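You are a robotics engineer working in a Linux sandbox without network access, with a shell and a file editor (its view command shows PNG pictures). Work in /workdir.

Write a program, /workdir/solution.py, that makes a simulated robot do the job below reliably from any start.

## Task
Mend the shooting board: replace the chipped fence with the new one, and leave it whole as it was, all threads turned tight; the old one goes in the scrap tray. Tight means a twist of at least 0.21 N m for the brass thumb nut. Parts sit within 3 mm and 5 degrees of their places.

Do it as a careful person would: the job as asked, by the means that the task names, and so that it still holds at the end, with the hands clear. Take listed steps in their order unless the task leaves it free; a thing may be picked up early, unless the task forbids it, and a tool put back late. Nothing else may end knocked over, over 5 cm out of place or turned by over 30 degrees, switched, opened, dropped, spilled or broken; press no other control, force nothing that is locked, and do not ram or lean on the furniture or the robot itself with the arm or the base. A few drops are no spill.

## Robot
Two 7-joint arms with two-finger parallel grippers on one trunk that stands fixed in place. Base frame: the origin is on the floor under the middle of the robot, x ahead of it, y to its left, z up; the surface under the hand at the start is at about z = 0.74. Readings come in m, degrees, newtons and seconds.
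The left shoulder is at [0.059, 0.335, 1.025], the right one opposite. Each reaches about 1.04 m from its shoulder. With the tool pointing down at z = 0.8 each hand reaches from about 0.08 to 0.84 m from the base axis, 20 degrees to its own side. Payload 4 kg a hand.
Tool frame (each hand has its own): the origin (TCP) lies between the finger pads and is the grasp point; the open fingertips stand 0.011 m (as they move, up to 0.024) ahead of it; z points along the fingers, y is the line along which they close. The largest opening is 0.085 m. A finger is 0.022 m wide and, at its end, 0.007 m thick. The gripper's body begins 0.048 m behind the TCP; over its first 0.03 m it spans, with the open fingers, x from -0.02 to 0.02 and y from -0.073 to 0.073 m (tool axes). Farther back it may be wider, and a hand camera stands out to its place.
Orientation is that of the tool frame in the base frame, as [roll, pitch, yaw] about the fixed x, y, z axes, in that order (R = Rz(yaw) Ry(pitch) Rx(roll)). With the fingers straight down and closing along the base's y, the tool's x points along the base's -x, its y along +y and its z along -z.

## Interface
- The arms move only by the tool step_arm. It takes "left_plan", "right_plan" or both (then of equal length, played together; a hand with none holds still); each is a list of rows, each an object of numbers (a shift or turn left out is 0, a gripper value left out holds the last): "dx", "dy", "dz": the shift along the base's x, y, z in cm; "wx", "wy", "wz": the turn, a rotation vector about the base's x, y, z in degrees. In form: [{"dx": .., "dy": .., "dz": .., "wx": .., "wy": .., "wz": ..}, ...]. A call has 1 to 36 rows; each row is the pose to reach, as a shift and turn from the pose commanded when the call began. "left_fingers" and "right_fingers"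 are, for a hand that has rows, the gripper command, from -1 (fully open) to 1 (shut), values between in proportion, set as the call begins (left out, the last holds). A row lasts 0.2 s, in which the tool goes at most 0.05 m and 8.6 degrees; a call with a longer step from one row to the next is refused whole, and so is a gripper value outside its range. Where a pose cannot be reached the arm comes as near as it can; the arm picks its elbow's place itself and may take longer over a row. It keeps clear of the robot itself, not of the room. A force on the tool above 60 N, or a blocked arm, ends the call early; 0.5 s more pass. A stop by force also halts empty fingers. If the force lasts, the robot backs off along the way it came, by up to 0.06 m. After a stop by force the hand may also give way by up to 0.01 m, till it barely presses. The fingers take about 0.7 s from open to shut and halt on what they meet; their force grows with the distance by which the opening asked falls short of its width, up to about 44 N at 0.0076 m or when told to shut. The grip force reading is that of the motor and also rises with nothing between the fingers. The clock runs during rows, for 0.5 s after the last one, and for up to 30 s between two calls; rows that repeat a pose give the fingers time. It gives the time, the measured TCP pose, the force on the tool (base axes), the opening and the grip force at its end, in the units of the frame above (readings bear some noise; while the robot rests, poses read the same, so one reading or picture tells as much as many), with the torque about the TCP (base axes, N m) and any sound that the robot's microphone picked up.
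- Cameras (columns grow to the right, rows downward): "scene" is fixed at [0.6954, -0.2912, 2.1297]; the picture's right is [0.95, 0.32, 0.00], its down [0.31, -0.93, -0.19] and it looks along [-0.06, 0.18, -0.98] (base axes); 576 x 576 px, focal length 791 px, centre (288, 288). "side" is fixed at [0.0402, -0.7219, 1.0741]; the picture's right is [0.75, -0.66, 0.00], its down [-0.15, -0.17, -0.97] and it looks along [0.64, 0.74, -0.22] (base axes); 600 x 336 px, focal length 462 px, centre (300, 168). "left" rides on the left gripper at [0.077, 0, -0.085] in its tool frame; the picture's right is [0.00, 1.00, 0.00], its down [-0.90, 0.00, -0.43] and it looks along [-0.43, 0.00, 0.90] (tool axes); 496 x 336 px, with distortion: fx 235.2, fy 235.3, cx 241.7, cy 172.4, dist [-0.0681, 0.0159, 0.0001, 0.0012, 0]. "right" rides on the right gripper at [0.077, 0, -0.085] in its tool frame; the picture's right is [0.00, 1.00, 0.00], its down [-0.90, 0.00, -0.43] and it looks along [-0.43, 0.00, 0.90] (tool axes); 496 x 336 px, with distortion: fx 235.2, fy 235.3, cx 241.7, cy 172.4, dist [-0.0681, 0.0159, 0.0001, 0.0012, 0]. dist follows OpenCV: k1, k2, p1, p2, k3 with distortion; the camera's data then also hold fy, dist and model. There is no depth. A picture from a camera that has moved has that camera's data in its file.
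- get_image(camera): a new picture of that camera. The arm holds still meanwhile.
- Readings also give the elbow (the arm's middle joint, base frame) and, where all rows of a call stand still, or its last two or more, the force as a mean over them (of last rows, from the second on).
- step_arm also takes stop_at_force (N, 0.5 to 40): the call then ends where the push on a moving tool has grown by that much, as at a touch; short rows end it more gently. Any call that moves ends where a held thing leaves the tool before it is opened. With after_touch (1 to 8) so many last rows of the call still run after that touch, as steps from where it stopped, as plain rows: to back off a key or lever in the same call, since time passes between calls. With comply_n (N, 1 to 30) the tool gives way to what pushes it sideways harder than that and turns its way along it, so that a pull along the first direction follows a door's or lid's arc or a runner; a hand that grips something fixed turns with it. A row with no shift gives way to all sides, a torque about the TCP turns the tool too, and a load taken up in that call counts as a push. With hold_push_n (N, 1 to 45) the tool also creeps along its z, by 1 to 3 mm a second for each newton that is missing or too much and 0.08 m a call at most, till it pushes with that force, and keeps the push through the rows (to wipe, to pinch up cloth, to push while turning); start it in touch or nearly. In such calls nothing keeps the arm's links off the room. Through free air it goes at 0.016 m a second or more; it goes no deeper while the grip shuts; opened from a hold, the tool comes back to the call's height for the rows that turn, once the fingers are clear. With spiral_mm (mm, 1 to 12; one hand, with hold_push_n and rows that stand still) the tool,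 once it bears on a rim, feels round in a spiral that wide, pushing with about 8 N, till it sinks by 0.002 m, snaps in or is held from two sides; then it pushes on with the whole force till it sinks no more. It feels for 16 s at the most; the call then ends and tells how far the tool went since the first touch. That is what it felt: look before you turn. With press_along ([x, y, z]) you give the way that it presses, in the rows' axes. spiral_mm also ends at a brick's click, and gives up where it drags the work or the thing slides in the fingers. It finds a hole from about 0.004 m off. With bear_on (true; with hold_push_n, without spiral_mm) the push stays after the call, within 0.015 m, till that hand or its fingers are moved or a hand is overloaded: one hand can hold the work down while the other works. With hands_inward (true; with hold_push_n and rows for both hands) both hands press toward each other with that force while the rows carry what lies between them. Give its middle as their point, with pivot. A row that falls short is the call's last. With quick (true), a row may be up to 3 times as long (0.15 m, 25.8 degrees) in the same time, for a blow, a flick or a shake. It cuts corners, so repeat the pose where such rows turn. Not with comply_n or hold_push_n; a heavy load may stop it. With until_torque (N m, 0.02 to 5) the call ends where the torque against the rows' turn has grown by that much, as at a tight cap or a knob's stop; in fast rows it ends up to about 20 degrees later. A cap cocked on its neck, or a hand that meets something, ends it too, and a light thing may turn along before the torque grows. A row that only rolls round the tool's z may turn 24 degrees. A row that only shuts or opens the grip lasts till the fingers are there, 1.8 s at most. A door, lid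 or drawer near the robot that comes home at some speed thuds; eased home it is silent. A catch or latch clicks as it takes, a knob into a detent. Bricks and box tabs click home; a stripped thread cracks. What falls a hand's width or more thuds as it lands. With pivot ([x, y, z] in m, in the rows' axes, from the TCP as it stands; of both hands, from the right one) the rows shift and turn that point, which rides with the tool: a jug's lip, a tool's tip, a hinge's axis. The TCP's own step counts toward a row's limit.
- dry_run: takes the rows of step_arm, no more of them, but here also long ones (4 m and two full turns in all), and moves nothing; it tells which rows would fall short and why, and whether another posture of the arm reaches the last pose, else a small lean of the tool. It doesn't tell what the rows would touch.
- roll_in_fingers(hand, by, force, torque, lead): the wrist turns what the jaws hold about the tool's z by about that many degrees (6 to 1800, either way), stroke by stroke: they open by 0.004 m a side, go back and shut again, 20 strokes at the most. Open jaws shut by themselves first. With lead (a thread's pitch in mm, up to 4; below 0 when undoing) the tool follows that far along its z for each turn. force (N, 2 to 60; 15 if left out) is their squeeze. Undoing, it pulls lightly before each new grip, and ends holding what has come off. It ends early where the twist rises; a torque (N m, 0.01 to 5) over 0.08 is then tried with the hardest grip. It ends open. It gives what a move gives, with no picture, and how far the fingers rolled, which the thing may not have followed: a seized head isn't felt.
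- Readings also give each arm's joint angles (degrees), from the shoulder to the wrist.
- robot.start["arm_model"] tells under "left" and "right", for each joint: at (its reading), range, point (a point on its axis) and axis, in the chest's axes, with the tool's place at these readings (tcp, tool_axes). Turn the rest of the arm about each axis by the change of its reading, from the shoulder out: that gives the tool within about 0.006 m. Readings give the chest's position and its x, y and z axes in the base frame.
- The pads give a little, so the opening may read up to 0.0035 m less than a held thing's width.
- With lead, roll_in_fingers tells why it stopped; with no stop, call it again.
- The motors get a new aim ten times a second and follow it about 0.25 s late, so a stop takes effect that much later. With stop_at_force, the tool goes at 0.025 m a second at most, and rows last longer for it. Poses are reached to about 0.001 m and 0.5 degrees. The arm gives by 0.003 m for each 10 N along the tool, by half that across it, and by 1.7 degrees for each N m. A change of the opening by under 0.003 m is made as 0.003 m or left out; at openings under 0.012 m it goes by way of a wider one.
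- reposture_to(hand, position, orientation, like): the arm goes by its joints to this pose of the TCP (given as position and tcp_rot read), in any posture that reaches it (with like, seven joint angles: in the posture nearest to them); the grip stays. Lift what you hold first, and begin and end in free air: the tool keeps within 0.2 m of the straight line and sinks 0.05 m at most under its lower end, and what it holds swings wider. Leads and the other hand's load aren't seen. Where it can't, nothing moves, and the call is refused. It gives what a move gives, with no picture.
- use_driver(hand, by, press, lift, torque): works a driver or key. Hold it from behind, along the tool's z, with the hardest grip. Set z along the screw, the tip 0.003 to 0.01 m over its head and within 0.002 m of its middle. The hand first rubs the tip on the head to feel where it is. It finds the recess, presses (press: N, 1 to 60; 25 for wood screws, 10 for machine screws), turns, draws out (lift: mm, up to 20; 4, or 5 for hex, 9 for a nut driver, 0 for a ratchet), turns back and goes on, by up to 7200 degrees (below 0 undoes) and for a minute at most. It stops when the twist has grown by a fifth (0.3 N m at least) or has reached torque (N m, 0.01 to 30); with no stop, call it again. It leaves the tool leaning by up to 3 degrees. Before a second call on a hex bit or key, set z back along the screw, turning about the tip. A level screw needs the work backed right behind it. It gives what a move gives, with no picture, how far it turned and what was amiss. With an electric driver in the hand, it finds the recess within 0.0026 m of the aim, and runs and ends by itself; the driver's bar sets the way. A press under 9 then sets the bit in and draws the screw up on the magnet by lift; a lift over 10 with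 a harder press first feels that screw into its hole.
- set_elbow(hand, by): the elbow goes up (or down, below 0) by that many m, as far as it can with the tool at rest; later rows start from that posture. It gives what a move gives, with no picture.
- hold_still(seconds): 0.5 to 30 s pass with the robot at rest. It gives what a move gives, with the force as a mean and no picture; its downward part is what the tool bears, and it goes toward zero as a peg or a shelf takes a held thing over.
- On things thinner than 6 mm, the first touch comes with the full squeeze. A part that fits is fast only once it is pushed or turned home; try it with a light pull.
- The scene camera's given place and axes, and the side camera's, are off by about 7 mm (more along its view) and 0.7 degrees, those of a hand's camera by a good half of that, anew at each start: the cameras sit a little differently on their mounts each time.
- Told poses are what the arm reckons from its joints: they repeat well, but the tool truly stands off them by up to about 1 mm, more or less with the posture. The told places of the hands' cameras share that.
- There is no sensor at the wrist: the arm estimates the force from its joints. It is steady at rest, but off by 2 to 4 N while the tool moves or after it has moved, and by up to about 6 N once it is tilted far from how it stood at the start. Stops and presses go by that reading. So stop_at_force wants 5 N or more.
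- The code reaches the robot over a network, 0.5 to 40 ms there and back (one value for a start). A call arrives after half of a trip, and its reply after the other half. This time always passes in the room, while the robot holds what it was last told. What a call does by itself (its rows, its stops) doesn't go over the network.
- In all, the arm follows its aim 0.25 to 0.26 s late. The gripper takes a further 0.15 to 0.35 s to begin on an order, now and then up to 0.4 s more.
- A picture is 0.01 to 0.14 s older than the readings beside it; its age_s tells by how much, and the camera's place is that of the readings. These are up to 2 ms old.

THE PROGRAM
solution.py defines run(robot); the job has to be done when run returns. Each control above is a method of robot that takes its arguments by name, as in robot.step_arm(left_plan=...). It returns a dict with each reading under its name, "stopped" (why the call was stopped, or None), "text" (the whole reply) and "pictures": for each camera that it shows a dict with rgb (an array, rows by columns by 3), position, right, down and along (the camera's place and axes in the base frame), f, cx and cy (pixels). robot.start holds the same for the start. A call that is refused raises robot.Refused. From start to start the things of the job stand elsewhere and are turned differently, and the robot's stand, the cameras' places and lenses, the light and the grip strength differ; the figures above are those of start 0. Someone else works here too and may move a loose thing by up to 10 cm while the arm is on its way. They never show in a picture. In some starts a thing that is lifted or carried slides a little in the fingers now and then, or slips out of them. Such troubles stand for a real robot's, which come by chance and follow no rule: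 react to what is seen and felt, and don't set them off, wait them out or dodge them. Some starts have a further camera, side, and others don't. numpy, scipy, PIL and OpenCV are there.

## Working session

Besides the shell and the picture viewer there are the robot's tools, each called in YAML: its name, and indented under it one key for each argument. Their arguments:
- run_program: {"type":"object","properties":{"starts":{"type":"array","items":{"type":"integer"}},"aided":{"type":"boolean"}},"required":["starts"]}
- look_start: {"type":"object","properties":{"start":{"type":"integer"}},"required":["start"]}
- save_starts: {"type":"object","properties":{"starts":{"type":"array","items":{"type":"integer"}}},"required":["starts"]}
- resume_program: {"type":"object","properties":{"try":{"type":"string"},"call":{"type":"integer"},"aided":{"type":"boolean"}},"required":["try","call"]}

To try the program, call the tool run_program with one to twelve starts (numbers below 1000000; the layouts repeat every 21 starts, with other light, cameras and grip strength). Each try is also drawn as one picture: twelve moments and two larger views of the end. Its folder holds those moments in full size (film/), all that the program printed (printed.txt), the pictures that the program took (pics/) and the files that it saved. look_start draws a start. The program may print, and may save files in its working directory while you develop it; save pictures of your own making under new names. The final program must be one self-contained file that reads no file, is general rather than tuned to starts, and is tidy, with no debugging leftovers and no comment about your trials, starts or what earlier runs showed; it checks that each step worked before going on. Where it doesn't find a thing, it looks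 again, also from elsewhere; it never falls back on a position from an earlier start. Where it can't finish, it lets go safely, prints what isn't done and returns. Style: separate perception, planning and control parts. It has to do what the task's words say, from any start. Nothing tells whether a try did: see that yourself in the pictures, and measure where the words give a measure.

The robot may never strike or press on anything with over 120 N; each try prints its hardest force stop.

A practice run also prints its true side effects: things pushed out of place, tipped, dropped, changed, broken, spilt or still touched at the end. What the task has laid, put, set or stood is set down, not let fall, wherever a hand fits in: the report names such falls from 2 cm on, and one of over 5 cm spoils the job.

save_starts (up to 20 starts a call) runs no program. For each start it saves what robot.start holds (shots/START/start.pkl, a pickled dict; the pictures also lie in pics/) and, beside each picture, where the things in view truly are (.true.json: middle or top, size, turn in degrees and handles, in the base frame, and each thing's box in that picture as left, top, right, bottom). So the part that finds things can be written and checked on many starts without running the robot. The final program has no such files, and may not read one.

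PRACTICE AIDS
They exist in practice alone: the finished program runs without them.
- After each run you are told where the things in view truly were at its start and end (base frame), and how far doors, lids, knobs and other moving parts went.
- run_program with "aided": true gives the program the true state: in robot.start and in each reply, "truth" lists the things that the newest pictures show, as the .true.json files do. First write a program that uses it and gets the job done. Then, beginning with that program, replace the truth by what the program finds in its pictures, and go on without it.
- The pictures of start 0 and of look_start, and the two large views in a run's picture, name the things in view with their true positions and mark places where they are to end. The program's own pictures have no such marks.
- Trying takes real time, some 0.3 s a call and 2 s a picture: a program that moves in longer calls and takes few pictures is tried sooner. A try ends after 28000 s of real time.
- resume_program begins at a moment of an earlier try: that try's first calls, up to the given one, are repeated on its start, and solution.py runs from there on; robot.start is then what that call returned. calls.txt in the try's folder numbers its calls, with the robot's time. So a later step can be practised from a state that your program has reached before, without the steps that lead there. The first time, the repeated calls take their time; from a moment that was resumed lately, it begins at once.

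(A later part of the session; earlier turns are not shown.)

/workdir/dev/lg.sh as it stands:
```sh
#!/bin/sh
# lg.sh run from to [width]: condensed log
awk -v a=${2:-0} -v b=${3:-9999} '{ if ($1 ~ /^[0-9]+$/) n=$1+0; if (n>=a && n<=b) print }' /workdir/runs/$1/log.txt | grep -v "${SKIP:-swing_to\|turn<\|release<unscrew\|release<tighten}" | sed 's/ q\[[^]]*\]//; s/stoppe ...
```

View /workdir/runs/021_start15/film.png

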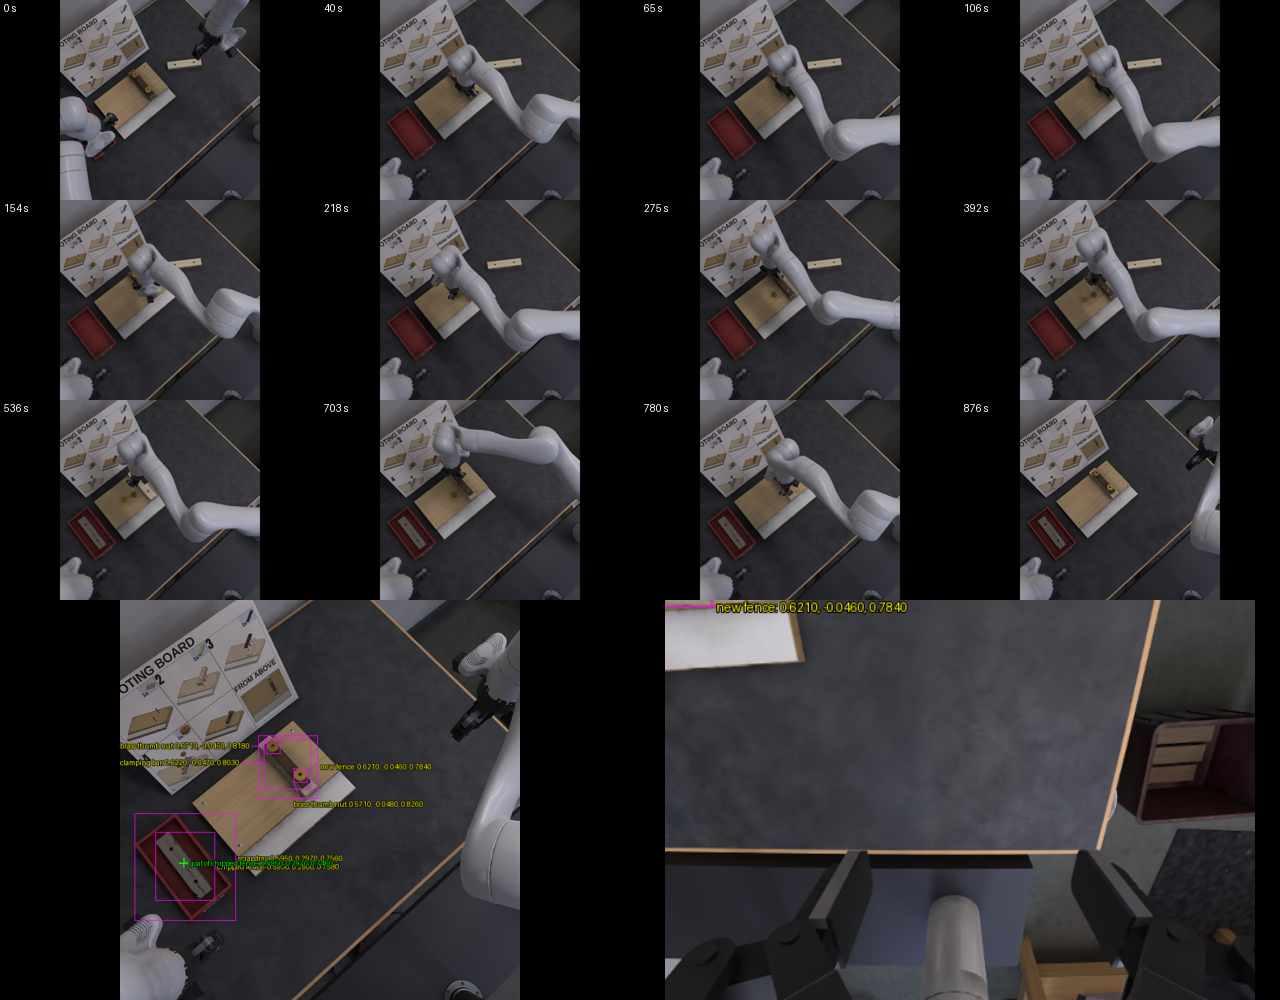

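```bash
cd /workdir && SKIP=zzzz dev/lg.sh 021_start15 405 474 230
```

```text
 405 744s r move<back_off<fit_nut n4 p[668.0,-35.3,876.0] h105 e[-1.4,0.0,-0.7,0.0,0.3,0.1] F[-0.4,0.3,0.2] Tz-0.24 o40.8/0  
==== screw on and tighten the near nut at call 405 t=744 real=782
 406 747s r travel<find<pick n10 p[608.7,26.4,854.4] h34 e[-1.2,0.5,0.3,0.3,0.2,-0.0] F[-0.2,0.6,0.9] Tz-0.15 o55.5/0  
 407 PIC right new[620,-35,784]/-90/0 bar[620,-36,803]/-90/0 nut[609,27,780]/-96/180 nut[669,-36,818]/11/0 chi[595,296,758]/-90/0 board[590,34,781]/-90/0 tray[595,297,756]/-90/0
       fit see_lying nut s0.55 c1.00/0.00 m[607.6,27.5,779.8] y-26.8 t46 d[-0.3,0.7,-1.2,0.0,0.0,-0.0]
       discover nut s0.95 c1.00/0.00 m[607.9,25.8,780.8] y179.8 t179 0.8s
 408 752s r travel<reach_down<take n16 p[611.1,20.9,834.6] h-57 e[0.1,-0.4,-0.6,0.1,-0.3,0.1] F[-0.4,0.8,0.5] Tz-0.15 o47.5/0  
 409 755s r move<reach_down<take n8 p[610.6,21.4,800.3] h-57 e[-0.4,0.1,-1.1,0.0,-0.2,0.2] F[0.1,0.7,2.4] Tz-0.1 o47.5/0  
 410 756s r set_fingers<grip<take n1 p[611.6,20.9,800.7] h-57 e[0.6,-0.4,-0.7,0.3,-0.0,0.2] F[0.0,-1.1,0.4] Tz-0.18 o29.5/36  
 411 758s r move<lift<take n6 p[610.9,21.6,823.8] h-57 e[-0.7,0.7,-0.8,0.3,-0.0,0.2] F[-0.3,1.3,-2.2] Tz-0.32 o29.5/36  
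 412 PIC right new[620,-35,784]/-90/0 bar[620,-36,803]/-90/0 nut[607,27,804]/-96/180 nut[669,-36,818]/11/0 chi[595,296,758]/-90/0 board[590,34,781]/-90/0 tray[595,297,756]/-90/0
       fit see_load nut s0.92 c1.00/0.00 m[606.3,25.0,804.8] y123.2 t180 d[-1.3,-1.8,0.4,0.1,0.1,0.0]
 413 764s r travel<carry_over<put n35 p[593.5,-85.7,855.7] h54 e[-0.3,0.6,-0.6,-0.2,-0.0,0.1] F[1.0,1.3,-0.9] Tz-0.03 o0.0/26  STOP25 the held thing left the tool
!!!! Trouble('the nut left the fingers')
==== screw on and tighten the near nut at call 413 t=764 real=799
 414 768s r travel<_overviews<search n14 p[599.5,-79.4,966.2] h25 e[-0.4,0.9,-1.3,-0.3,0.1,0.2] F[-0.5,-1.3,0.9] Tz-0.02 o85.3/0  
 415 PIC right new[620,-35,784]/-90/0 bar[620,-36,803]/-90/0 nut[614,-92,780]/33/0 nut[669,-36,818]/11/0 chi[595,296,758]/-90/0 board[590,34,781]/-90/0 tray[595,297,756]/-90/0
       discover nut s0.99 c1.00/0.00 m[612.5,-93.9,779.6] y0.3 t2 0.3s
 416 771s r travel<find<pick n4 p[612.7,-93.5,854.3] h24 e[0.2,0.3,0.7,-0.1,0.2,0.4] F[-0.8,1.3,0.6] Tz-0.01 o55.3/0  
 417 PIC right new[620,-35,784]/-90/0 bar[620,-36,803]/-90/0 nut[614,-92,780]/33/0 nut[669,-36,818]/11/0 chi[595,296,758]/-90/0 board[590,34,781]/-90/0 tray[595,297,756]/-90/0
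       fit see_lying nut s0.99 c1.00/0.00 m[612.8,-93.3,781.4] y125.8 t0 d[0.3,0.5,1.7,-0.0,0.0,0.0]
 418 772s r travel<reach_down<take n2 p[612.3,-93.4,848.6] h23 e[-0.5,-0.1,0.5,-0.1,0.2,-0.2] F[0.5,0.0,1.3] Tz-0.08 o48.5/0  
 419 774s r move<reach_down<take n10 p[612.8,-93.3,806.9] h23 e[0.0,0.0,0.2,-0.0,0.1,-0.2] F[1.3,1.4,1.0] Tz-0.2 o48.5/0  
 420 776s r set_fingers<grip<take n1 p[612.7,-93.3,806.9] h23 e[-0.1,0.0,0.2,0.2,-0.1,-0.2] F[0.7,2.0,0.8] Tz-0.19 o29.5/35  
 421 778s r move<lift<take n7 p[612.8,-93.5,836.9] h23 e[0.1,-0.2,0.4,0.2,-0.1,-0.2] F[0.9,0.8,-2.3] Tz-0.15 o29.5/36  
 422 PIC right new[620,-35,784]/-90/0 bar[620,-36,803]/-90/0 nut[614,-93,811]/34/0 nut[669,-36,818]/11/0 chi[595,296,758]/-90/0 board[590,34,781]/-90/0 tray[595,297,756]/-90/0
       fit see_load nut s0.99 c1.00/0.00 m[613.5,-94.3,811.8] y23.5 t0 d[0.7,-0.9,0.5,0.0,0.0,0.0]
 423 780s r travel<slide_on<start_thread n9 p[568.8,-34.4,875.6] h31 e[0.2,0.4,0.4,0.1,-0.0,0.1] F[0.0,-0.3,-1.3] Tz-0.1 o29.5/36  
 424 PIC right new[620,-35,784]/-90/0 bar[620,-36,803]/-90/0 nut[570,-34,849]/41/0 nut[669,-36,818]/11/0 chi[595,296,758]/-90/0 board[590,34,781]/-90/0 tray[595,297,756]/-90/0
       fit see_load nut s1.00 c1.00/0.00 m[569.6,-35.0,850.4] y30.7 t0 d[-0.0,0.2,-0.1,-0.0,0.0,-0.0]
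       fit see_board board s0.98 c1.00/0.00 m[588.1,33.2,756.3] y0.1 t0 d[-1.0,-1.2,0.3,-0.0,0.1,-0.1]
 425 782s r move<line_up<slide_on n5 p[567.1,-36.7,858.6] h31 e[-0.4,-0.4,-0.3,0.1,-0.0,0.2] F[-0.5,-0.2,1.4] Tz-0.14 o29.5/36  
 426 PIC right new[620,-35,784]/-90/0 bar[620,-36,803]/-90/0 nut[569,-36,832]/41/0 nut[669,-36,818]/11/0 chi[595,296,758]/-90/0 board[590,34,781]/-90/0 tray[595,297,756]/-90/0
       fit see_load nut s1.00 c1.00/0.00 m[568.1,-37.1,833.3] y30.7 t0 d[0.2,0.1,-0.1,-0.0,0.0,-0.0]
       fit see_board board s0.96 c1.00/0.00 m[588.2,33.2,756.3] y0.1 t0 d[0.0,-0.1,0.3,-0.0,0.2,-0.0]
 427 783s r move<line_up<slide_on n2 p[567.9,-35.8,859.3] h30 e[-0.0,0.1,-0.2,0.2,-0.0,-0.2] F[0.3,0.6,0.0] Tz-0.19 o29.5/36  
 428 PIC right new[620,-35,784]/-90/0 bar[620,-36,803]/-90/0 nut[570,-35,833]/41/0 nut[669,-36,818]/11/0 chi[595,296,758]/-90/0 board[590,34,781]/-90/0 tray[595,297,756]/-90/0
       fit see_load nut s1.00 c1.00/0.00 m[568.9,-36.1,834.2] y30.1 t0 d[0.0,0.1,0.2,-0.0,0.0,-0.0]
       fit see_board board s0.96 c1.00/0.00 m[588.2,33.5,756.3] y0.1 t0 d[0.1,0.3,0.3,-0.0,0.1,0.0]
 429 784s r move<line_up<slide_on n2 p[567.4,-36.8,859.4] h31 e[-0.1,-0.5,0.2,0.3,-0.0,-0.1] F[1.4,1.2,0.4] Tz-0.16 o29.5/36  
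 430 PIC right new[620,-35,784]/-90/0 bar[620,-36,803]/-90/0 nut[569,-36,833]/41/0 nut[669,-36,818]/11/0 chi[595,296,758]/-90/0 board[590,34,781]/-90/0 tray[595,297,756]/-90/0
       fit see_load nut s1.00 c1.00/0.00 m[568.3,-36.9,834.2] y30.7 t0 d[-0.1,0.2,-0.1,-0.0,0.0,-0.0]
       fit see_board board s0.96 c1.00/0.00 m[588.3,33.3,756.2] y0.1 t0 d[0.0,-0.2,0.2,-0.0,0.1,-0.0]
 431 785s r ease_down<slide_on<start_thread n1 p[567.4,-36.4,857.7] h31 e[-0.1,-0.1,0.0,0.3,-0.0,-0.1] F[0.9,1.7,0.3] Tz-0.14 o29.5/36  
 432 786s r ease_down<slide_on<start_thread n1 p[567.6,-36.2,855.7] h30 e[0.1,0.1,-0.5,0.2,-0.1,-0.1] F[0.8,1.7,0.1] Tz-0.05 o29.3/36  
 433 787s r ease_down<slide_on<start_thread n1 p[567.6,-36.2,855.7] h30 e[0.1,0.1,1.0,0.3,-0.0,-0.2] F[-0.3,1.1,3.9] Tz-0.05 o29.3/36  
 434 787s r ease_down<slide_on<start_thread n1 p[567.6,-36.2,855.7] h30 e[0.1,0.1,2.5,0.3,-0.0,-0.2] F[-0.7,0.9,5.9] Tz-0.05 o29.3/36  
 435 789s r feel_round<slide_on<start_thread n5 p[567.6,-36.2,855.7] h30 e[0.8,0.1,2.7,0.4,-0.1,-0.1] F[0.6,0.8,6.7] Tz-0.1 o29.3/36  
 436 790s r feel_round<slide_on<start_thread n5 p[567.7,-36.1,855.7] h30 e[-0.6,-0.5,2.7,0.0,0.1,-0.0] F[-1.5,-1.1,8.2] Tz-0.05 o29.3/36  
 437 792s r feel_round<slide_on<start_thread n4 p[567.6,-36.1,855.7] h31 e[0.1,0.2,2.7,0.1,-0.1,0.0] F[0.1,-0.2,9.5] Tz-0.18 o29.3/36  
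 438 793s r move<lift<slide_on n2 p[567.6,-36.1,855.7] h31 e[0.1,0.2,0.0,0.1,-0.0,0.0] F[1.6,0.6,4.4] Tz-0.18 o29.3/36  
 439 794s r move<lift<slide_on n5 p[567.7,-36.5,875.6] h31 e[0.2,-0.2,0.6,0.0,-0.1,0.0] F[-0.3,0.7,-1.9] Tz-0.34 o29.3/36  
 440 PIC right new[619,-36,784]/-90/0 bar[619,-36,803]/-91/0 nut[569,-36,846]/45/0 nut[668,-36,818]/11/0 chi[595,296,758]/-90/0 board[589,34,781]/-90/0 tray[595,297,756]/-90/0
       fit see_load nut s1.00 c1.00/0.00 m[568.2,-36.9,846.4] y30.8 t0 d[-0.4,-0.2,-4.0,0.1,-0.1,0.0]
 441 795s r travel<slide_on<start_thread n2 p[567.9,-36.8,879.4] h30 e[-0.1,-0.5,0.5,-0.2,-0.1,-0.2] F[-0.1,1.4,-2.6] Tz-0.12 o29.3/36  
 442 PIC right new[619,-36,784]/-90/0 bar[619,-36,803]/-91/0 nut[570,-36,849]/44/0 nut[668,-36,818]/11/0 chi[595,296,758]/-90/0 board[589,34,781]/-90/0 tray[595,297,756]/-90/0
       fit see_load nut s0.99 c1.00/0.00 m[568.8,-37.4,850.1] y30.3 t0 d[0.3,-0.1,-0.1,0.0,0.0,-0.0]
       fit see_board board s0.96 c1.00/0.00 m[587.3,33.3,756.4] y-0.1 t0 d[-0.9,-0.0,0.4,-0.1,0.1,-0.2]
 443 797s r move<line_up<slide_on n5 p[566.6,-35.8,863.0] h30 e[0.0,0.0,-0.1,0.0,-0.1,0.0] F[0.3,0.3,0.6] Tz-0.23 o29.3/36  
 444 PIC right new[619,-36,784]/-90/0 bar[619,-36,803]/-91/0 nut[568,-35,833]/45/0 nut[668,-36,818]/11/0 chi[595,296,758]/-90/0 board[589,34,781]/-90/0 tray[595,297,756]/-90/0
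       fit see_load nut s1.00 c1.00/0.00 m[567.1,-36.4,833.9] y30.7 t0 d[-0.3,-0.1,0.2,0.0,-0.0,-0.0]
       fit see_board board s0.98 c1.00/0.00 m[587.4,33.3,756.3] y-0.1 t0 d[0.1,0.0,0.3,-0.0,0.1,0.0]
 445 798s r ease_down<slide_on<start_thread n1 p[566.5,-35.8,861.3] h30 e[-0.1,0.0,-0.3,0.0,-0.1,0.0] F[0.9,1.1,0.5] Tz-0.17 o29.3/36  
 446 798s r ease_down<slide_on<start_thread n1 p[566.6,-36.0,859.8] h30 e[0.0,-0.2,-0.3,0.0,-0.1,0.0] F[0.6,-0.1,0.4] Tz0.02 o29.3/36  
 447 799s r ease_down<slide_on<start_thread n1 p[566.8,-35.8,858.3] h30 e[0.2,0.0,-0.3,0.0,-0.1,0.0] F[-0.2,-0.3,0.2] Tz0.0 o29.3/36  
 448 800s r ease_down<slide_on<start_thread n1 p[566.9,-35.9,856.6] h30 e[0.3,-0.1,-0.5,0.0,-0.1,0.0] F[-1.2,-0.2,0.8] Tz-0.06 o29.3/36  
 449 801s r ease_down<slide_on<start_thread n1 p[566.5,-36.0,855.7] h30 e[-0.1,-0.2,0.1,0.0,-0.1,0.0] F[-0.7,0.3,0.8] Tz-0.18 o29.3/36  
 450 802s r ease_down<slide_on<start_thread n1 p[566.5,-36.1,855.7] h30 e[-0.1,-0.3,1.6,0.0,-0.1,0.0] F[-1.2,0.5,4.3] Tz-0.18 o29.3/35  
 451 802s r ease_down<slide_on<start_thread n1 p[566.5,-36.1,855.7] h30 e[-0.1,-0.3,3.1,0.0,-0.1,0.0] F[-1.7,0.2,6.4] Tz-0.19 o29.3/36  
 452 803s r move<start_thread<fit_nut n2 p[566.5,-36.1,855.7] h30 e[-0.1,-0.3,1.0,0.0,-0.1,0.0] F[-0.5,0.8,3.6] Tz-0.19 o29.3/36  
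 453 806s r start_thread<fit_nut<<lambda> n9 p[567.0,-36.3,858.5] h-8 e[0.0,0.0,0.0,0.0,0.0,0.0] F[0.3,1.6,1.8] Tz-0.08 o0.0/27  STOP7 the held thing left the tool
!!!! Trouble('the nut left the fingers')
==== screw on and tighten the near nut at call 453 t=806 real=842
 454 808s r travel<_overviews<search n7 p[567.8,-37.1,967.2] h30 e[0.7,-0.3,-0.3,0.0,0.1,0.0] F[2.0,1.4,0.3] Tz-0.25 o85.3/0  
 455 PIC right new[619,-36,784]/-90/0 bar[619,-36,803]/-91/0 nut[568,-36,826]/6/0 nut[668,-36,818]/11/0 chi[595,296,758]/-90/0 board[589,34,781]/-90/0 tray[595,297,756]/-90/0
       discover nut s1.00 c1.00/0.00 m[567.4,-36.8,826.5] y1.8 t2 0.3s
 456 810s r travel<find<pick n3 p[567.5,-36.4,900.7] h30 e[0.2,0.4,0.2,0.0,0.1,0.0] F[-0.4,0.6,0.6] Tz-0.17 o55.3/0  
 457 PIC right new[619,-36,784]/-90/0 bar[619,-36,803]/-91/0 nut[568,-36,826]/6/0 nut[668,-36,818]/11/0 chi[595,296,758]/-90/0 board[589,34,781]/-90/0 tray[595,297,756]/-90/0
       fit see_lying nut s0.99 c1.00/0.00 m[567.2,-36.9,826.1] y165.7 t0 d[-0.1,-0.1,-0.4,-0.0,-0.0,0.0]
 458 810s r travel<reach_down<take n2 p[567.1,-37.3,871.9] h30 e[-0.1,-0.4,-0.1,0.0,0.1,0.0] F[0.2,0.2,2.3] Tz-0.01 o48.0/0  
 459 812s r move<reach_down<take n7 p[567.0,-36.8,843.7] h30 e[-0.2,0.1,-0.2,0.0,0.1,0.0] F[0.6,0.9,2.5] Tz-0.09 o48.0/0  
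 460 814s r set_fingers<grip<take n1 p[566.4,-36.4,844.0] h30 e[-0.8,0.5,0.1,-0.1,-0.1,0.0] F[-1.4,1.9,1.1] Tz-0.02 o29.5/35  
 461 815s r move<lift<take n6 p[566.7,-37.6,843.4] h30 e[0.3,-1.2,-0.5,-0.2,-0.1,-0.1] F[-0.3,-1.5,0.6] Tz-0.23 o29.5/35  STOP3 the force on the tool changed by as much as was asked
 462 816s r move<lift<take n2 p[566.7,-37.6,843.4] h30 e[0.3,-1.2,-0.5,-0.2,-0.1,-0.1] F[-0.2,-1.5,0.7] Tz-0.21 o29.5/36  
 463 817s r set_fingers<release<lift n1 p[567.6,-36.7,844.0] h30 e[1.2,-0.3,0.1,-0.2,-0.1,-0.1] F[-0.4,1.9,0.7] Tz-0.07 o40.5/0  
 464 819s r move<back_off<lift n4 p[567.2,-36.6,874.7] h30 e[0.8,-0.2,0.8,-0.2,-0.1,-0.1] F[1.6,2.1,-0.8] Tz-0.36 o40.5/0  
!!!! Trouble('the nut sticks')
==== screw on and tighten the near nut at call 464 t=819 real=853
 465 820s r travel<find<pick n2 p[567.9,-37.7,899.6] h30 e[0.8,-0.3,0.1,-0.2,-0.1,-0.0] F[-0.4,1.1,-0.5] Tz-0.06 o55.5/0  
 466 PIC right new[619,-37,784]/-90/0 bar[619,-38,803]/-90/0 nut[569,-37,826]/7/0 nut[669,-37,818]/11/0 chi[595,296,758]/-90/0 board[589,33,781]/-90/0 tray[595,297,756]/-90/0
       fit see_lying nut s0.99 c1.00/0.00 m[567.6,-38.3,825.9] y30.2 t0 d[0.5,-0.9,0.4,-0.0,0.0,0.0]
 467 822s r travel<reach_down<take n2 p[567.7,-38.1,872.2] h30 e[0.1,0.2,0.4,0.2,-0.3,0.1] F[0.8,1.2,1.0] Tz-0.08 o47.5/0  
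 468 824s r move<reach_down<take n7 p[567.3,-38.7,843.6] h30 e[-0.3,-0.4,-0.0,0.2,-0.3,0.1] F[0.3,2.5,2.6] Tz-0.06 o47.5/0  
 469 825s r set_fingers<grip<take n1 p[566.9,-37.6,843.1] h30 e[-0.7,0.7,-0.5,0.1,0.1,0.2] F[-1.8,2.5,0.5] Tz-0.06 o29.5/36  
 470 826s r move<lift<take n6 p[567.3,-39.4,843.0] h30 e[0.4,-1.8,-0.6,-0.2,-0.0,-0.0] F[0.7,-0.4,1.9] Tz-0.05 o29.5/36  STOP3 the force on the tool changed by as much as was asked
 471 827s r move<lift<take n2 p[567.3,-39.4,843.0] h30 e[0.4,-1.8,-0.6,-0.1,0.0,-0.0] F[-1.5,0.0,1.9] Tz-0.08 o29.5/36  
 472 829s r set_fingers<release<lift n1 p[568.0,-38.3,843.3] h30 e[1.1,-0.7,-0.3,-0.1,0.0,-0.0] F[-0.2,0.4,1.1] Tz-0.04 o40.5/0  
 473 830s r move<back_off<lift n4 p[567.8,-38.4,873.3] h30 e[0.9,-0.8,-0.3,-0.1,0.0,-0.0] F[0.2,1.0,-1.4] Tz-0.24 o40.5/0  
!!!! Trouble('the nut sticks')
==== screw on and tighten the near nut at call 473 t=830 real=862
 474 831s r travel<find<pick n2 p[568.4,-40.1,900.4] h30 e[0.9,-0.8,0.6,-0.0,-0.1,-0.1] F[0.7,0.5,0.0] Tz-0.12 o55.5/0  
```

```bash
cd /workdir && for s in 13 11 6 16 2; do echo "-- $s"; grep "====\|!!!!" runs/021_start$s/log.txt | cut -c1-100; done; SKIP=zzzz dev/lg.sh 021_start15 55 104 210 | grep -v "ease_down"
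```

```text
-- 13
==== find the board, the scrap tray and the new fence at call 0 t=0 real=0
==== take off the near nut at call 13 t=30 real=24
==== take off the far nut at call 68 t=176 real=180
==== take off the clamping bar at call 155 t=367 real=379
==== take off the chipped fence at call 171 t=389 real=401
!!!! Trouble('the chipped fence left the fingers')
==== take off the chipped fence at call 177 t=397 real=407
==== lay the chipped fence in the scrap tray at call 197 t=425 real=439
==== fit the new fence at call 224 t=469 real=476
==== fit the clamping bar at call 280 t=520 real=521
==== screw on and tighten the far nut at call 326 t=558 real=556
!!!! Trouble('the fingers did not close on the nut')
==== screw on and tighten the far nut at call 428 t=746 real=734
==== screw on and tighten the near nut at call 456 t=787 real=773
!!!! Trouble('the thumb nut left the fingers')
==== screw on and tighten the near nut at call 464 t=797 real=781
==== check the mended board at call 542 t=962 real=950
==== other at call 546 t=967 real=954
==== other at call 547 t=968 real=955
-- 11
==== find the board, the scrap tray and the new fence at call 0 t=0 real=0
==== take off the near nut at call 13 t=30 real=24
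==== take off the far nut at call 68 t=178 real=211
==== take off the clamping bar at call 123 t=330 real=391
==== take off the chipped fence at call 139 t=352 real=413
==== lay the chipped fence in the scrap tray at call 155 t=374 real=434
==== fit the new fence at call 182 t=416 real=471
!!!! Trouble('the fingers did not close on the new fence')
==== fit the new fence at call 190 t=430 real=480
==== fit the clamping bar at call 268 t=524 real=549
!!!! Trouble('the clamping bar left the fingers')
==== fit the clamping bar at call 275 t=533 real=555
==== screw on and tighten the far nut at call 312 t=571 real=587
==== screw on and tighten the near nut at call 385 t=728 real=761
==== check the mended board at call 456 t=887 real=929
==== other at call 460 t=891 real=932
==== other at call 461 t=892 real=933
-- 6
==== find the board, the scrap tray and the new fence at call 0 t=0 real=0
==== take off the near nut at call 13 t=30 real=26
==== take off the far nut at call 68 t=178 real=215
==== take off the clamping bar at call 159 t=366 real=447
==== take off the chipped fence at call 175 t=388 real=469
==== lay the chipped fence in the scrap tray at call 191 t=411 real=500
==== fit the new fence at call 218 t=456 real=535
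==== fit the clamping bar at call 270 t=506 real=580
==== screw on and tighten the far nut at call 306 t=538 real=609
==== screw on and tighten the near nut at call 409 t=728 real=813
!!!! Trouble('the thumb nut left the fingers')
==== screw on and tighten the near nut at call 417 t=739 real=823
==== check the mended board at call 490 t=895 real=994
==== other at call 494 t=899 real=998
==== other at call 495 t=900 real=998
-- 16
==== find the board, the scrap tray and the new fence at call 0 t=0 real=0
==== take off the near nut at call 13 t=30 real=26
==== take off the far nut at call 68 t=180 real=213
==== take off the clamping bar at call 147 t=356 real=405
==== take off the chipped fence at call 163 t=378 real=428
==== lay the chipped fence in the scrap tray at call 181 t=402 real=454
==== fit the new fence at call 208 t=446 real=494
==== fit the clamping bar at call 261 t=498 real=539
!!!! Trouble('the clamping bar left the fingers')
==== fit the clamping bar at call 268 t=509 real=549
!!!! Trouble('the clamping bar left the fingers')
==== fit the clamping bar at call 281 t=530 real=568
==== screw on and tighten the far nut at call 324 t=566 real=600
==== screw on and tighten the near nut at call 435 t=767 real=802
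==== check the mended board at call 522 t=936 real=990
==== other at call 526 t=938 real=993
==== other at call 527 t=939 real=993
-- 2
==== find the board, the scrap tray and the new fence at call 0 t=0 real=0
==== take off the near nut at call 13 t=30 real=24
==== take off the far nut at call 68 t=176 real=208
==== take off the clamping bar at call 123 t=324 real=385
==== take off the chipped fence at call 139 t=347 real=410
==== lay the chipped fence in the scrap tray at call 155 t=371 real=434
==== fit the new fence at call 182 t=413 real=471
==== fit the clamping bar at call 233 t=462 real=510
!!!! Trouble('the clamping bar left the fingers')
==== fit the clamping bar at call 240 t=472 real=517
==== screw on and tighten the far nut at call 279 t=507 real=548
==== screw on and tighten the near nut at call 352 t=664 real=715
==== check the mended board at call 421 t=821 real=896
==== other at call 425 t=825 real=899
==== other at call 426 t=826 real=900
  55 161s r set_fingers<grip<swing_to n1 p[569.5,-35.5,843.8] h-90 e[0.2,-0.7,-0.1,-0.1,-0.2,-0.1] F[2.8,0.5,0.2] Tz-0.04 o30.0/36  
  56 164s r turn<unscrew<take_off n15 p[570.1,-34.6,843.8] h31 e[0.8,0.2,-0.1,0.2,-0.3,0.5] F[3.8,2.7,0.5] Tz-0.07 o30.0/36  
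  57 166s r move<comes_up<unscrew n3 p[569.9,-34.8,846.9] h31 e[0.1,-0.1,-0.9,0.2,-0.3,0.4] F[4.1,2.8,-2.5] Tz-0.13 o30.0/36  
  58 167s r move<lift<unscrew n5 p[570.0,-35.7,867.7] h30 e[0.2,-1.0,0.4,0.1,-0.2,0.1] F[1.4,0.7,-1.9] Tz-0.09 o30.0/36  
  59 PIC right new[575,-281,752]/-33/0 bar[620,-35,803]/-90/0 nut[569,-36,850]/28/0 nut[670,-35,818]/-90/0 chi[620,-35,784]/-90/0 board[590,35,781]/-90/0 tray[595,297,756]/-90/0
       fit see_load nut s1.00 c1.00/0.00 m[568.7,-37.5,851.1] y30.5 t0 d[-1.0,-1.7,1.0,0.1,-0.1,0.0]
  60 169s r travel<carry_over<put n8 p[575.8,11.9,850.0] h34 e[-1.0,-0.2,0.1,-0.1,-0.0,0.2] F[0.6,-0.5,0.4] Tz-0.25 o0.0/23  STOP5 the held thing left the tool
!!!! Trouble('the nut left the fingers')
==== take off the near nut at call 60 t=169 real=183
  61 171s r travel<_overviews<search n6 p[574.0,9.6,968.4] h34 e[-0.6,-0.4,0.9,0.0,-0.2,0.0] F[1.1,0.3,0.6] Tz-0.11 o85.3/0  
  62 PIC right new[575,-281,752]/-33/0 bar[620,-35,803]/-90/0 nut[569,-1,780]/14/0 nut[670,-35,818]/-90/0 chi[620,-35,784]/-90/0 board[590,35,781]/-90/0 tray[595,297,756]/-90/0
       discover nut s0.99 c1.00/0.00 m[567.9,-2.6,779.8] y0.2 t1 0.3s
  63 173s r travel<find<take_off n4 p[567.7,-2.6,857.4] h33 e[-0.2,-0.0,-0.8,0.0,0.0,0.2] F[0.1,0.2,0.2] Tz-0.03 o55.3/0  
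  64 PIC right new[575,-281,752]/-33/0 bar[620,-35,803]/-90/0 nut[569,-1,780]/14/0 nut[670,-35,818]/-90/0 chi[620,-35,784]/-90/0 board[590,35,781]/-90/0 tray[595,297,756]/-90/0
       fit see_lying nut s0.99 c1.00/0.00 m[568.0,-2.8,780.3] y123.8 t0 d[0.2,-0.2,0.6,-0.0,0.0,0.0]
  65 174s r travel<find<pick n2 p[567.9,-2.8,859.0] h33 e[-0.3,-0.2,0.8,0.0,0.0,0.2] F[0.4,1.0,0.3] Tz-0.23 o55.3/0  
  66 PIC right new[575,-281,752]/-33/0 bar[620,-35,803]/-90/0 nut[569,-1,780]/14/0 nut[670,-35,818]/-90/0 chi[620,-35,784]/-90/0 board[590,35,781]/-90/0 tray[595,297,756]/-90/0
       fit see_lying nut s1.00 c1.00/0.00 m[568.1,-2.6,780.5] y13.7 t0 d[-0.2,0.1,-0.3,0.0,0.0,0.0]
  67 177s r set_fingers<drag<set_right n1 p[567.8,-2.9,858.8] h33 e[-0.3,-0.2,0.2,0.0,0.0,0.1] F[0.4,1.0,0.3] Tz-0.22 o0.0/25  
  68 181s r travel<drag<set_right n19 p[567.8,-2.8,850.5] h-87 e[-0.4,-0.3,0.1,0.4,0.0,-0.2] F[2.0,0.8,0.2] Tz-0.1 o0.0/26  
  69 185s r move<touch_down<drag n15 p[568.2,-2.5,813.2] h-87 e[0.1,0.0,-0.0,-0.0,0.1,-0.2] F[0.3,1.1,3.3] Tz-0.06 o0.0/25  STOP15 the force on the tool changed by as much as was asked
  72 187s r move<drag<set_right n2 p[568.3,-2.5,813.1] h-87 e[0.2,0.0,2.0,-0.0,-0.0,-0.2] F[-0.2,0.8,6.8] Tz-0.07 o0.0/26  
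  73 190s r move<drag<set_right n11 p[608.4,-0.2,810.5] h-87 e[0.3,0.2,-0.6,-0.0,0.1,-0.2] F[-1.9,0.9,0.4] Tz-0.2 o0.0/25  
  74 191s r move<drag<set_right n2 p[608.1,-0.3,841.2] h-87 e[0.0,0.1,0.1,-0.0,-0.0,-0.2] F[1.2,2.5,-0.7] Tz-0.12 o0.0/25  
  75 195s r travel<find<pick n18 p[608.0,-0.4,855.0] h31 e[-0.1,-0.0,0.2,-0.1,-0.3,-0.2] F[0.4,0.8,0.5] Tz-0.2 o55.5/0  
  76 PIC right new[575,-281,752]/-33/0 bar[620,-35,803]/-90/0 nut[582,-1,784]/22/44 nut[670,-35,818]/-90/0 chi[620,-35,784]/-90/0 board[590,35,781]/-90/0 tray[595,297,756]/-90/0
       fit see_lying nut s0.37 c0.43/0.55 m[605.6,-0.5,781.0] y-4.4 t0 d[-2.5,-0.1,0.2,-0.0,-0.0,-0.0]
       discover nut s0.99 c0.83/0.00 m[581.0,-2.6,784.1] y4.8 t44 0.9s
  77 197s r travel<find<pick n2 p[583.5,-2.7,857.8] h33 e[0.4,0.0,-0.4,-0.0,0.2,-0.1] F[0.7,1.4,1.0] Tz-0.12 o55.5/0  
  78 PIC right new[575,-281,752]/-33/0 bar[620,-35,803]/-90/0 nut[582,-1,784]/22/44 nut[670,-35,818]/-90/0 chi[620,-35,784]/-90/0 board[590,35,781]/-90/0 tray[595,297,756]/-90/0
       fit see_lying nut s0.95 c0.91/0.00 m[581.1,-1.9,785.0] y-2.7 t46 d[0.1,0.7,0.8,-0.0,-0.1,-0.0]
  79 200s r set_fingers<drag<set_right n1 p[583.4,-2.5,858.0] h33 e[0.1,0.2,-0.0,-0.0,0.1,-0.1] F[0.8,1.2,1.0] Tz-0.06 o0.0/29  
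  80 201s r travel<drag<set_right n6 p[582.9,-2.4,850.0] h-3 e[-0.2,-0.3,-0.4,-0.1,-0.1,-0.3] F[-0.4,1.4,0.9] Tz-0.06 o0.0/29  
  81 204s r move<touch_down<drag n11 p[582.9,-2.1,824.4] h-3 e[-0.2,0.0,-0.1,-0.1,-0.1,-0.2] F[1.2,1.8,3.2] Tz-0.09 o0.0/29  STOP11 the force on the tool changed by as much as was asked
  84 207s r move<drag<set_right n2 p[583.0,-1.5,824.0] h-3 e[-0.1,0.6,2.0,0.0,-0.1,-0.2] F[0.4,1.9,7.8] Tz-0.09 o0.0/29  
  85 209s r move<drag<set_right n11 p[601.2,32.9,821.8] h-3 e[-0.2,-0.5,-0.2,-0.1,-0.1,-0.2] F[0.1,0.1,0.8] Tz-0.14 o0.0/29  
  86 210s r move<drag<set_right n2 p[601.9,33.4,852.2] h-3 e[0.5,-0.0,0.2,-0.1,-0.2,-0.2] F[0.7,3.1,0.9] Tz-0.17 o0.0/28  
  87 212s r travel<find<pick n6 p[601.2,33.9,857.3] h34 e[-0.2,0.5,-0.4,-0.1,-0.2,-0.0] F[0.1,1.3,-1.2] Tz-0.11 o56.0/0  
  88 PIC right new[575,-281,752]/-33/0 bar[620,-35,803]/-90/0 nut[590,15,786]/-69/90 nut[670,-35,818]/-90/0 chi[620,-35,784]/-90/0 board[590,35,781]/-90/0 tray[595,297,756]/-90/0
       fit see_lying nut s0.29 c0.39/0.29 m[600.2,31.0,784.7] y-2.6 t46 d[0.9,-2.6,0.1,0.0,-0.0,-0.0]
       discover nut s0.95 c1.00/0.00 m[589.1,13.9,787.2] y-96.7 t91 2.7s
  89 216s r travel<find<pick n2 p[591.6,15.3,857.7] h33 e[-0.3,0.4,-0.5,-0.1,-0.2,-0.0] F[0.9,0.6,-0.2] Tz-0.13 o56.0/0  
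  90 PIC right new[575,-281,752]/-33/0 bar[620,-35,803]/-90/0 nut[590,15,786]/-69/90 nut[670,-35,818]/-90/0 chi[620,-35,784]/-90/0 board[590,35,781]/-90/0 tray[595,297,756]/-90/0
       fit see_lying nut s0.95 c1.00/0.00 m[589.2,14.2,787.5] y-171.1 t90 d[0.1,0.3,0.3,-0.0,0.1,0.0]
  91 218s r set_fingers<drag<set_right n1 p[591.7,14.3,858.6] h33 e[-0.0,-0.8,0.6,0.1,0.2,-0.0] F[2.2,1.2,0.5] Tz-0.05 o0.0/29  
  92 219s r travel<drag<set_right n3 p[592.6,14.2,842.5] h21 e[0.7,-1.0,0.2,0.1,0.0,-0.0] F[-0.2,0.4,1.0] Tz0.01 o0.0/29  
  93 221s r move<touch_down<drag n8 p[591.8,15.2,825.0] h21 e[-0.1,0.0,2.7,0.2,0.1,0.1] F[0.4,-0.1,5.0] Tz-0.12 o0.0/26  
  95 223s r move<drag<set_right n2 p[592.0,15.0,825.0] h21 e[0.1,-0.2,2.1,0.2,0.1,0.1] F[0.7,0.0,4.7] Tz-0.12 o0.0/26  
  96 226s r move<drag<set_right n12 p[625.6,37.0,822.7] h21 e[0.3,-0.2,-0.2,0.1,0.0,0.1] F[-0.8,-1.6,0.6] Tz-0.02 o0.0/28  
  97 227s r move<drag<set_right n2 p[625.4,37.4,853.9] h21 e[0.1,0.2,1.0,0.1,-0.1,0.1] F[1.1,-0.3,-0.7] Tz-0.16 o0.0/29  
  98 228s r travel<find<pick n3 p[625.4,37.0,858.7] h34 e[0.1,-0.2,0.5,0.1,0.1,0.1] F[0.6,0.9,-1.7] Tz-0.25 o55.3/0  
  99 PIC right new[575,-281,752]/-33/0 bar[620,-35,803]/-90/0 nut[609,27,780]/-96/180 nut[670,-35,818]/-90/0 chi[620,-35,784]/-90/0 board[590,35,781]/-90/0 tray[595,297,756]/-90/0
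       fit see_lying nut s0.35 c0.77/0.86 m[621.8,36.7,788.3] y19.2 t90 d[-0.7,0.6,1.1,0.0,-0.0,-0.0]
       discover nut s0.72 c0.92/0.00 m[608.0,27.9,780.9] y-30.4 t54 0.8s
 100 231s r travel<reach_down<take n9 p[610.3,27.4,847.6] h-27 e[0.1,0.6,0.0,0.2,0.1,0.0] F[1.2,1.2,0.4] Tz-0.06 o48.5/0  
 101 234s r move<reach_down<take n10 p[610.5,26.8,806.0] h-27 e[0.3,-0.0,-0.1,-0.2,-0.2,0.0] F[0.2,0.9,2.4] Tz-0.01 o48.5/0  
 102 236s r set_fingers<grip<take n1 p[610.8,26.8,808.0] h-27 e[0.6,-0.0,1.9,-0.2,-0.2,0.0] F[1.2,-0.2,4.0] Tz-0.1 o16.8/36  
 103 237s r set_fingers<take<set_right n1 p[610.3,26.3,806.0] h-27 e[0.1,-0.5,-0.1,-0.2,-0.2,0.0] F[1.6,0.8,2.3] Tz-0.17 o48.0/0  
 104 238s r move<back_off<take n4 p[610.7,26.9,836.1] h-27 e[0.5,0.1,-0.0,-0.2,-0.4,0.0] F[0.0,0.4,-2.4] Tz-0.31 o48.0/0  
!!!! Trouble('the fingers did not close on the nut')
==== take off the near nut at call 104 t=238 real=249
==== take off the far nut at call 104 t=238 real=249
```

```bash
cd /workdir && cat dev/t10.py dev/t_util.py && SKIP=zzzz dev/lg.sh 021_start11 182 192 210
```

```text
import pickle,glob,numpy as np,os,sys
os.chdir('/tmp')
src=''.join(open(f).read() for f in sorted(glob.glob('/workdir/src/p*.py')))+'\nFIRST,LAST,STATE,CALL0=0,99,"",0\n'+open('/workdir/dev/hooks.py').read()
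exec(compile(src,'core','exec'))
class Fake:
    Refused=RuntimeError
    def __init__(s,start): s.start=start; s.n=0; s.last=start
def job_at(run,n):
    o,L,st=pickle.load(open(glob.glob(f'/workdir/runs/{run}/p{int(n):04d}_*.pkl')[0],'rb'))
    start=dict(pickle.load(open('/workdir/shots/0/start.pkl','rb'))); start.update({k:v for k,v in L.items() if k!='arm_model'})
    job=Job(Fake(start)); _restore(job,st); return job,o
import pickle,glob,json,sys,os,time,numpy as np,cv2
src=''.join(open(f).read() for f in sorted(glob.glob('/workdir/src/p[123]*.py' if os.environ.get('P3') else '/workdir/src/p[12]*.py')))
exec(compile(src,'core','exec'))
def toolof(L,h='right'): return pose(L[h+'_position'],Rotation.from_euler('xyz',L[h+'_tcp_rot'],degrees=True))
ORDER=[BOARD,TRAY,OLD_FENCE,NEW_FENCE,BAR,NUT,NUT]
def load(f,mount=None):
    d=pickle.load(open(f,"rb")); o,L=d[:2]
    c=list(o['pictures'])[0]
    if mount is None: mount=d[2]['hands'][c][1] if len(d)>2 and c!='scene' else np.eye(4)
    v=View(o['pictures'][c],mount,toolof(L,c),L[c+'_opening']) if c in('left','right') else View(o['pictures'][c])
    v.truth=o.get('truth',[]); v.name=f; v.believed=[]
    if len(d)>2:
        T=d[2]['things']
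        for k,t in zip(ORDER,T):
            car={None:np.eye(4),'board':T[0][1],'left':toolof(L,'left'),'right':toolof(L,'right')}[t[0]]
            v.believed.append((k,None if t[1] is None or car is None else car@t[1],t[2]))
    return v
def pic(run,n,mount=None): return load(glob.glob(f'/workdir/runs/{run}/p{int(n):04d}_*.pkl')[0],mount)
def others_of(v,i): return [(k,f) for j,(k,f,lost) in enumerate(v.believed) if j!=i and not lost]
KINDS={'new fence':NEW_FENCE,'chipped fence':OLD_FENCE,'clamping bar':BAR,'brass thumb nut':NUT,'shooting board':BOARD,'scrap tray':TRAY}
def things(truth):
    out=[]
    for t in truth:
        if t['name'] in KINDS and 'centre' in t:
            k=KINDS[t['name']]; c=t['centre']
            out.append((k,level(c[0],c[1],0.74 if k is BOARD else c[2]-k.height/2,t['yaw']+90)))
    return out
def draw(v,items,sc=2,others=()):
    im=cv2.resize(v.rgb[...,::-1].astype(np.uint8),None,fx=sc,fy=sc,interpolation=cv2.INTER_CUBIC)
    for i,(k,f) in enumerate(items):
        if f is None: continue
        O=Outline(v,k,f,list(others)+[it for j,it in enumerate(items) if j!=i and it[1] is not None])
        for u,ww in zip(O.pixels,O.weights): cv2.circle(im,tuple(np.round(((u+0.5)*sc-0.5)*16).astype(int)),14,(0,255,0) if ww>0.4 else (0,0,255),-1,cv2.LINE_AA,4)
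    cv2.putText(im,getattr(v,'name','')[-30:],(5,16),0,0.5,(0,255,255),1)
    return im
def crop(v,im,point,sc,half=50):
    u=((v.project(np.array([point]))[0]+0.5)*sc).astype(int); h=int(half*sc)
    im=cv2.copyMakeBorder(im,h,h,h,h,cv2.BORDER_CONSTANT); u=np.clip(u,0,[im.shape[1]-2*h,im.shape[0]-2*h])
    return im[u[1]:u[1]+2*h,u[0]:u[0]+2*h].copy()
def sheet(ims,cols,out='/workdir/out/a.png'):
    H=max(i.shape[0] for i in ims);W=max(i.shape[1] for i in ims)
    M=np.zeros(((len(ims)+cols-1)//cols*H,cols*W,3),np.uint8)
    for k,i in enumerate(ims): M[k//cols*H:k//cols*H+i.shape[0],k%cols*W:k%cols*W+i.shape[1]]=i
    cv2.imwrite(out,M)
def r1(v,n=1): return np.round(np.asarray(v,float),n).tolist()
 182 PIC left new[727,-436,752]/-170/0 bar[670,-251,779]/-90/0 nut[630,-115,780]/37/0 nut[701,-115,780]/35/0 chi[645,146,758]/-90/0 tray[645,147,756]/-90/0 board[640,-115,781]/-90/0
       fit see_lying chipped fence s0.93 c1.00/0.00 m[644.6,145.5,758.3] y-0.1 t0 d[-0.2,-0.3,0.3,0.0,0.3,-0.1]
==== fit the new fence at call 182 t=416 real=471
 183 419s l travel<park<fit_block n14 p[379.5,335.0,1035.7] h-0 e[-0.5,0.0,-0.3,-0.1,-0.1,-0.0] F[0.2,0.9,-0.8] Tz0.1 o85.3/0  
 184 422s r travel<find<pick n14 p[728.2,-437.8,822.0] h-80 e[0.1,0.2,0.4,-0.1,-0.0,0.0] F[-0.3,-1.4,1.9] Tz-0.02 o64.0/0  
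 185 PIC right new[733,-436,752]/-170/0 bar[670,-251,779]/-90/0 nut[630,-115,780]/37/0 nut[701,-115,780]/35/0 chi[645,146,758]/-90/0 board[640,-115,781]/-90/0 tray[645,147,756]/-90/0
       fit see_lying new fence s1.00 c1.00/0.00 m[727.4,-434.9,752.3] y99.9 t0 d[-0.7,3.1,1.7,0.1,0.0,0.1]
 186 424s r travel<reach_down<take n2 p[726.8,-434.7,799.6] h-80 e[-0.6,0.0,-0.3,-0.1,-0.0,-0.1] F[0.1,-0.4,-0.6] Tz0.01 o56.0/0  
 187 426s r move<reach_down<take n8 p[727.3,-434.9,765.5] h-80 e[-0.1,-0.2,-0.4,-0.1,-0.0,-0.1] F[0.0,-0.1,1.9] Tz0.12 o56.0/0  
 188 428s r set_fingers<grip<take n1 p[727.3,-434.9,765.7] h-80 e[-0.1,-0.2,-0.2,-0.1,-0.0,-0.1] F[0.0,-0.1,1.9] Tz0.12 o0.0/27  
 189 429s r set_fingers<take<pick n1 p[727.3,-435.0,765.7] h-80 e[-0.1,-0.3,-0.2,-0.1,-0.0,-0.1] F[0.0,-0.1,1.9] Tz0.11 o56.5/0  
 190 430s r move<back_off<take n4 p[727.5,-434.9,796.1] h-80 e[0.1,-0.2,0.2,-0.1,-0.1,-0.2] F[-1.1,-0.9,0.1] Tz-0.11 o56.5/0  
!!!! Trouble('the fingers did not close on the new fence')
==== fit the new fence at call 190 t=430 real=480
 191 431s l travel<park<fit_block n2 p[379.6,334.8,1036.6] h-0 e[-0.4,-0.2,0.6,-0.1,-0.1,-0.1] F[-0.2,0.0,-1.3] Tz0.06 o85.3/0  
 192 433s r travel<find<pick n2 p[727.4,-434.6,823.2] h-80 e[0.0,0.1,0.2,-0.1,-0.0,-0.1] F[0.4,-0.7,0.3] Tz-0.08 o64.5/0  
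```

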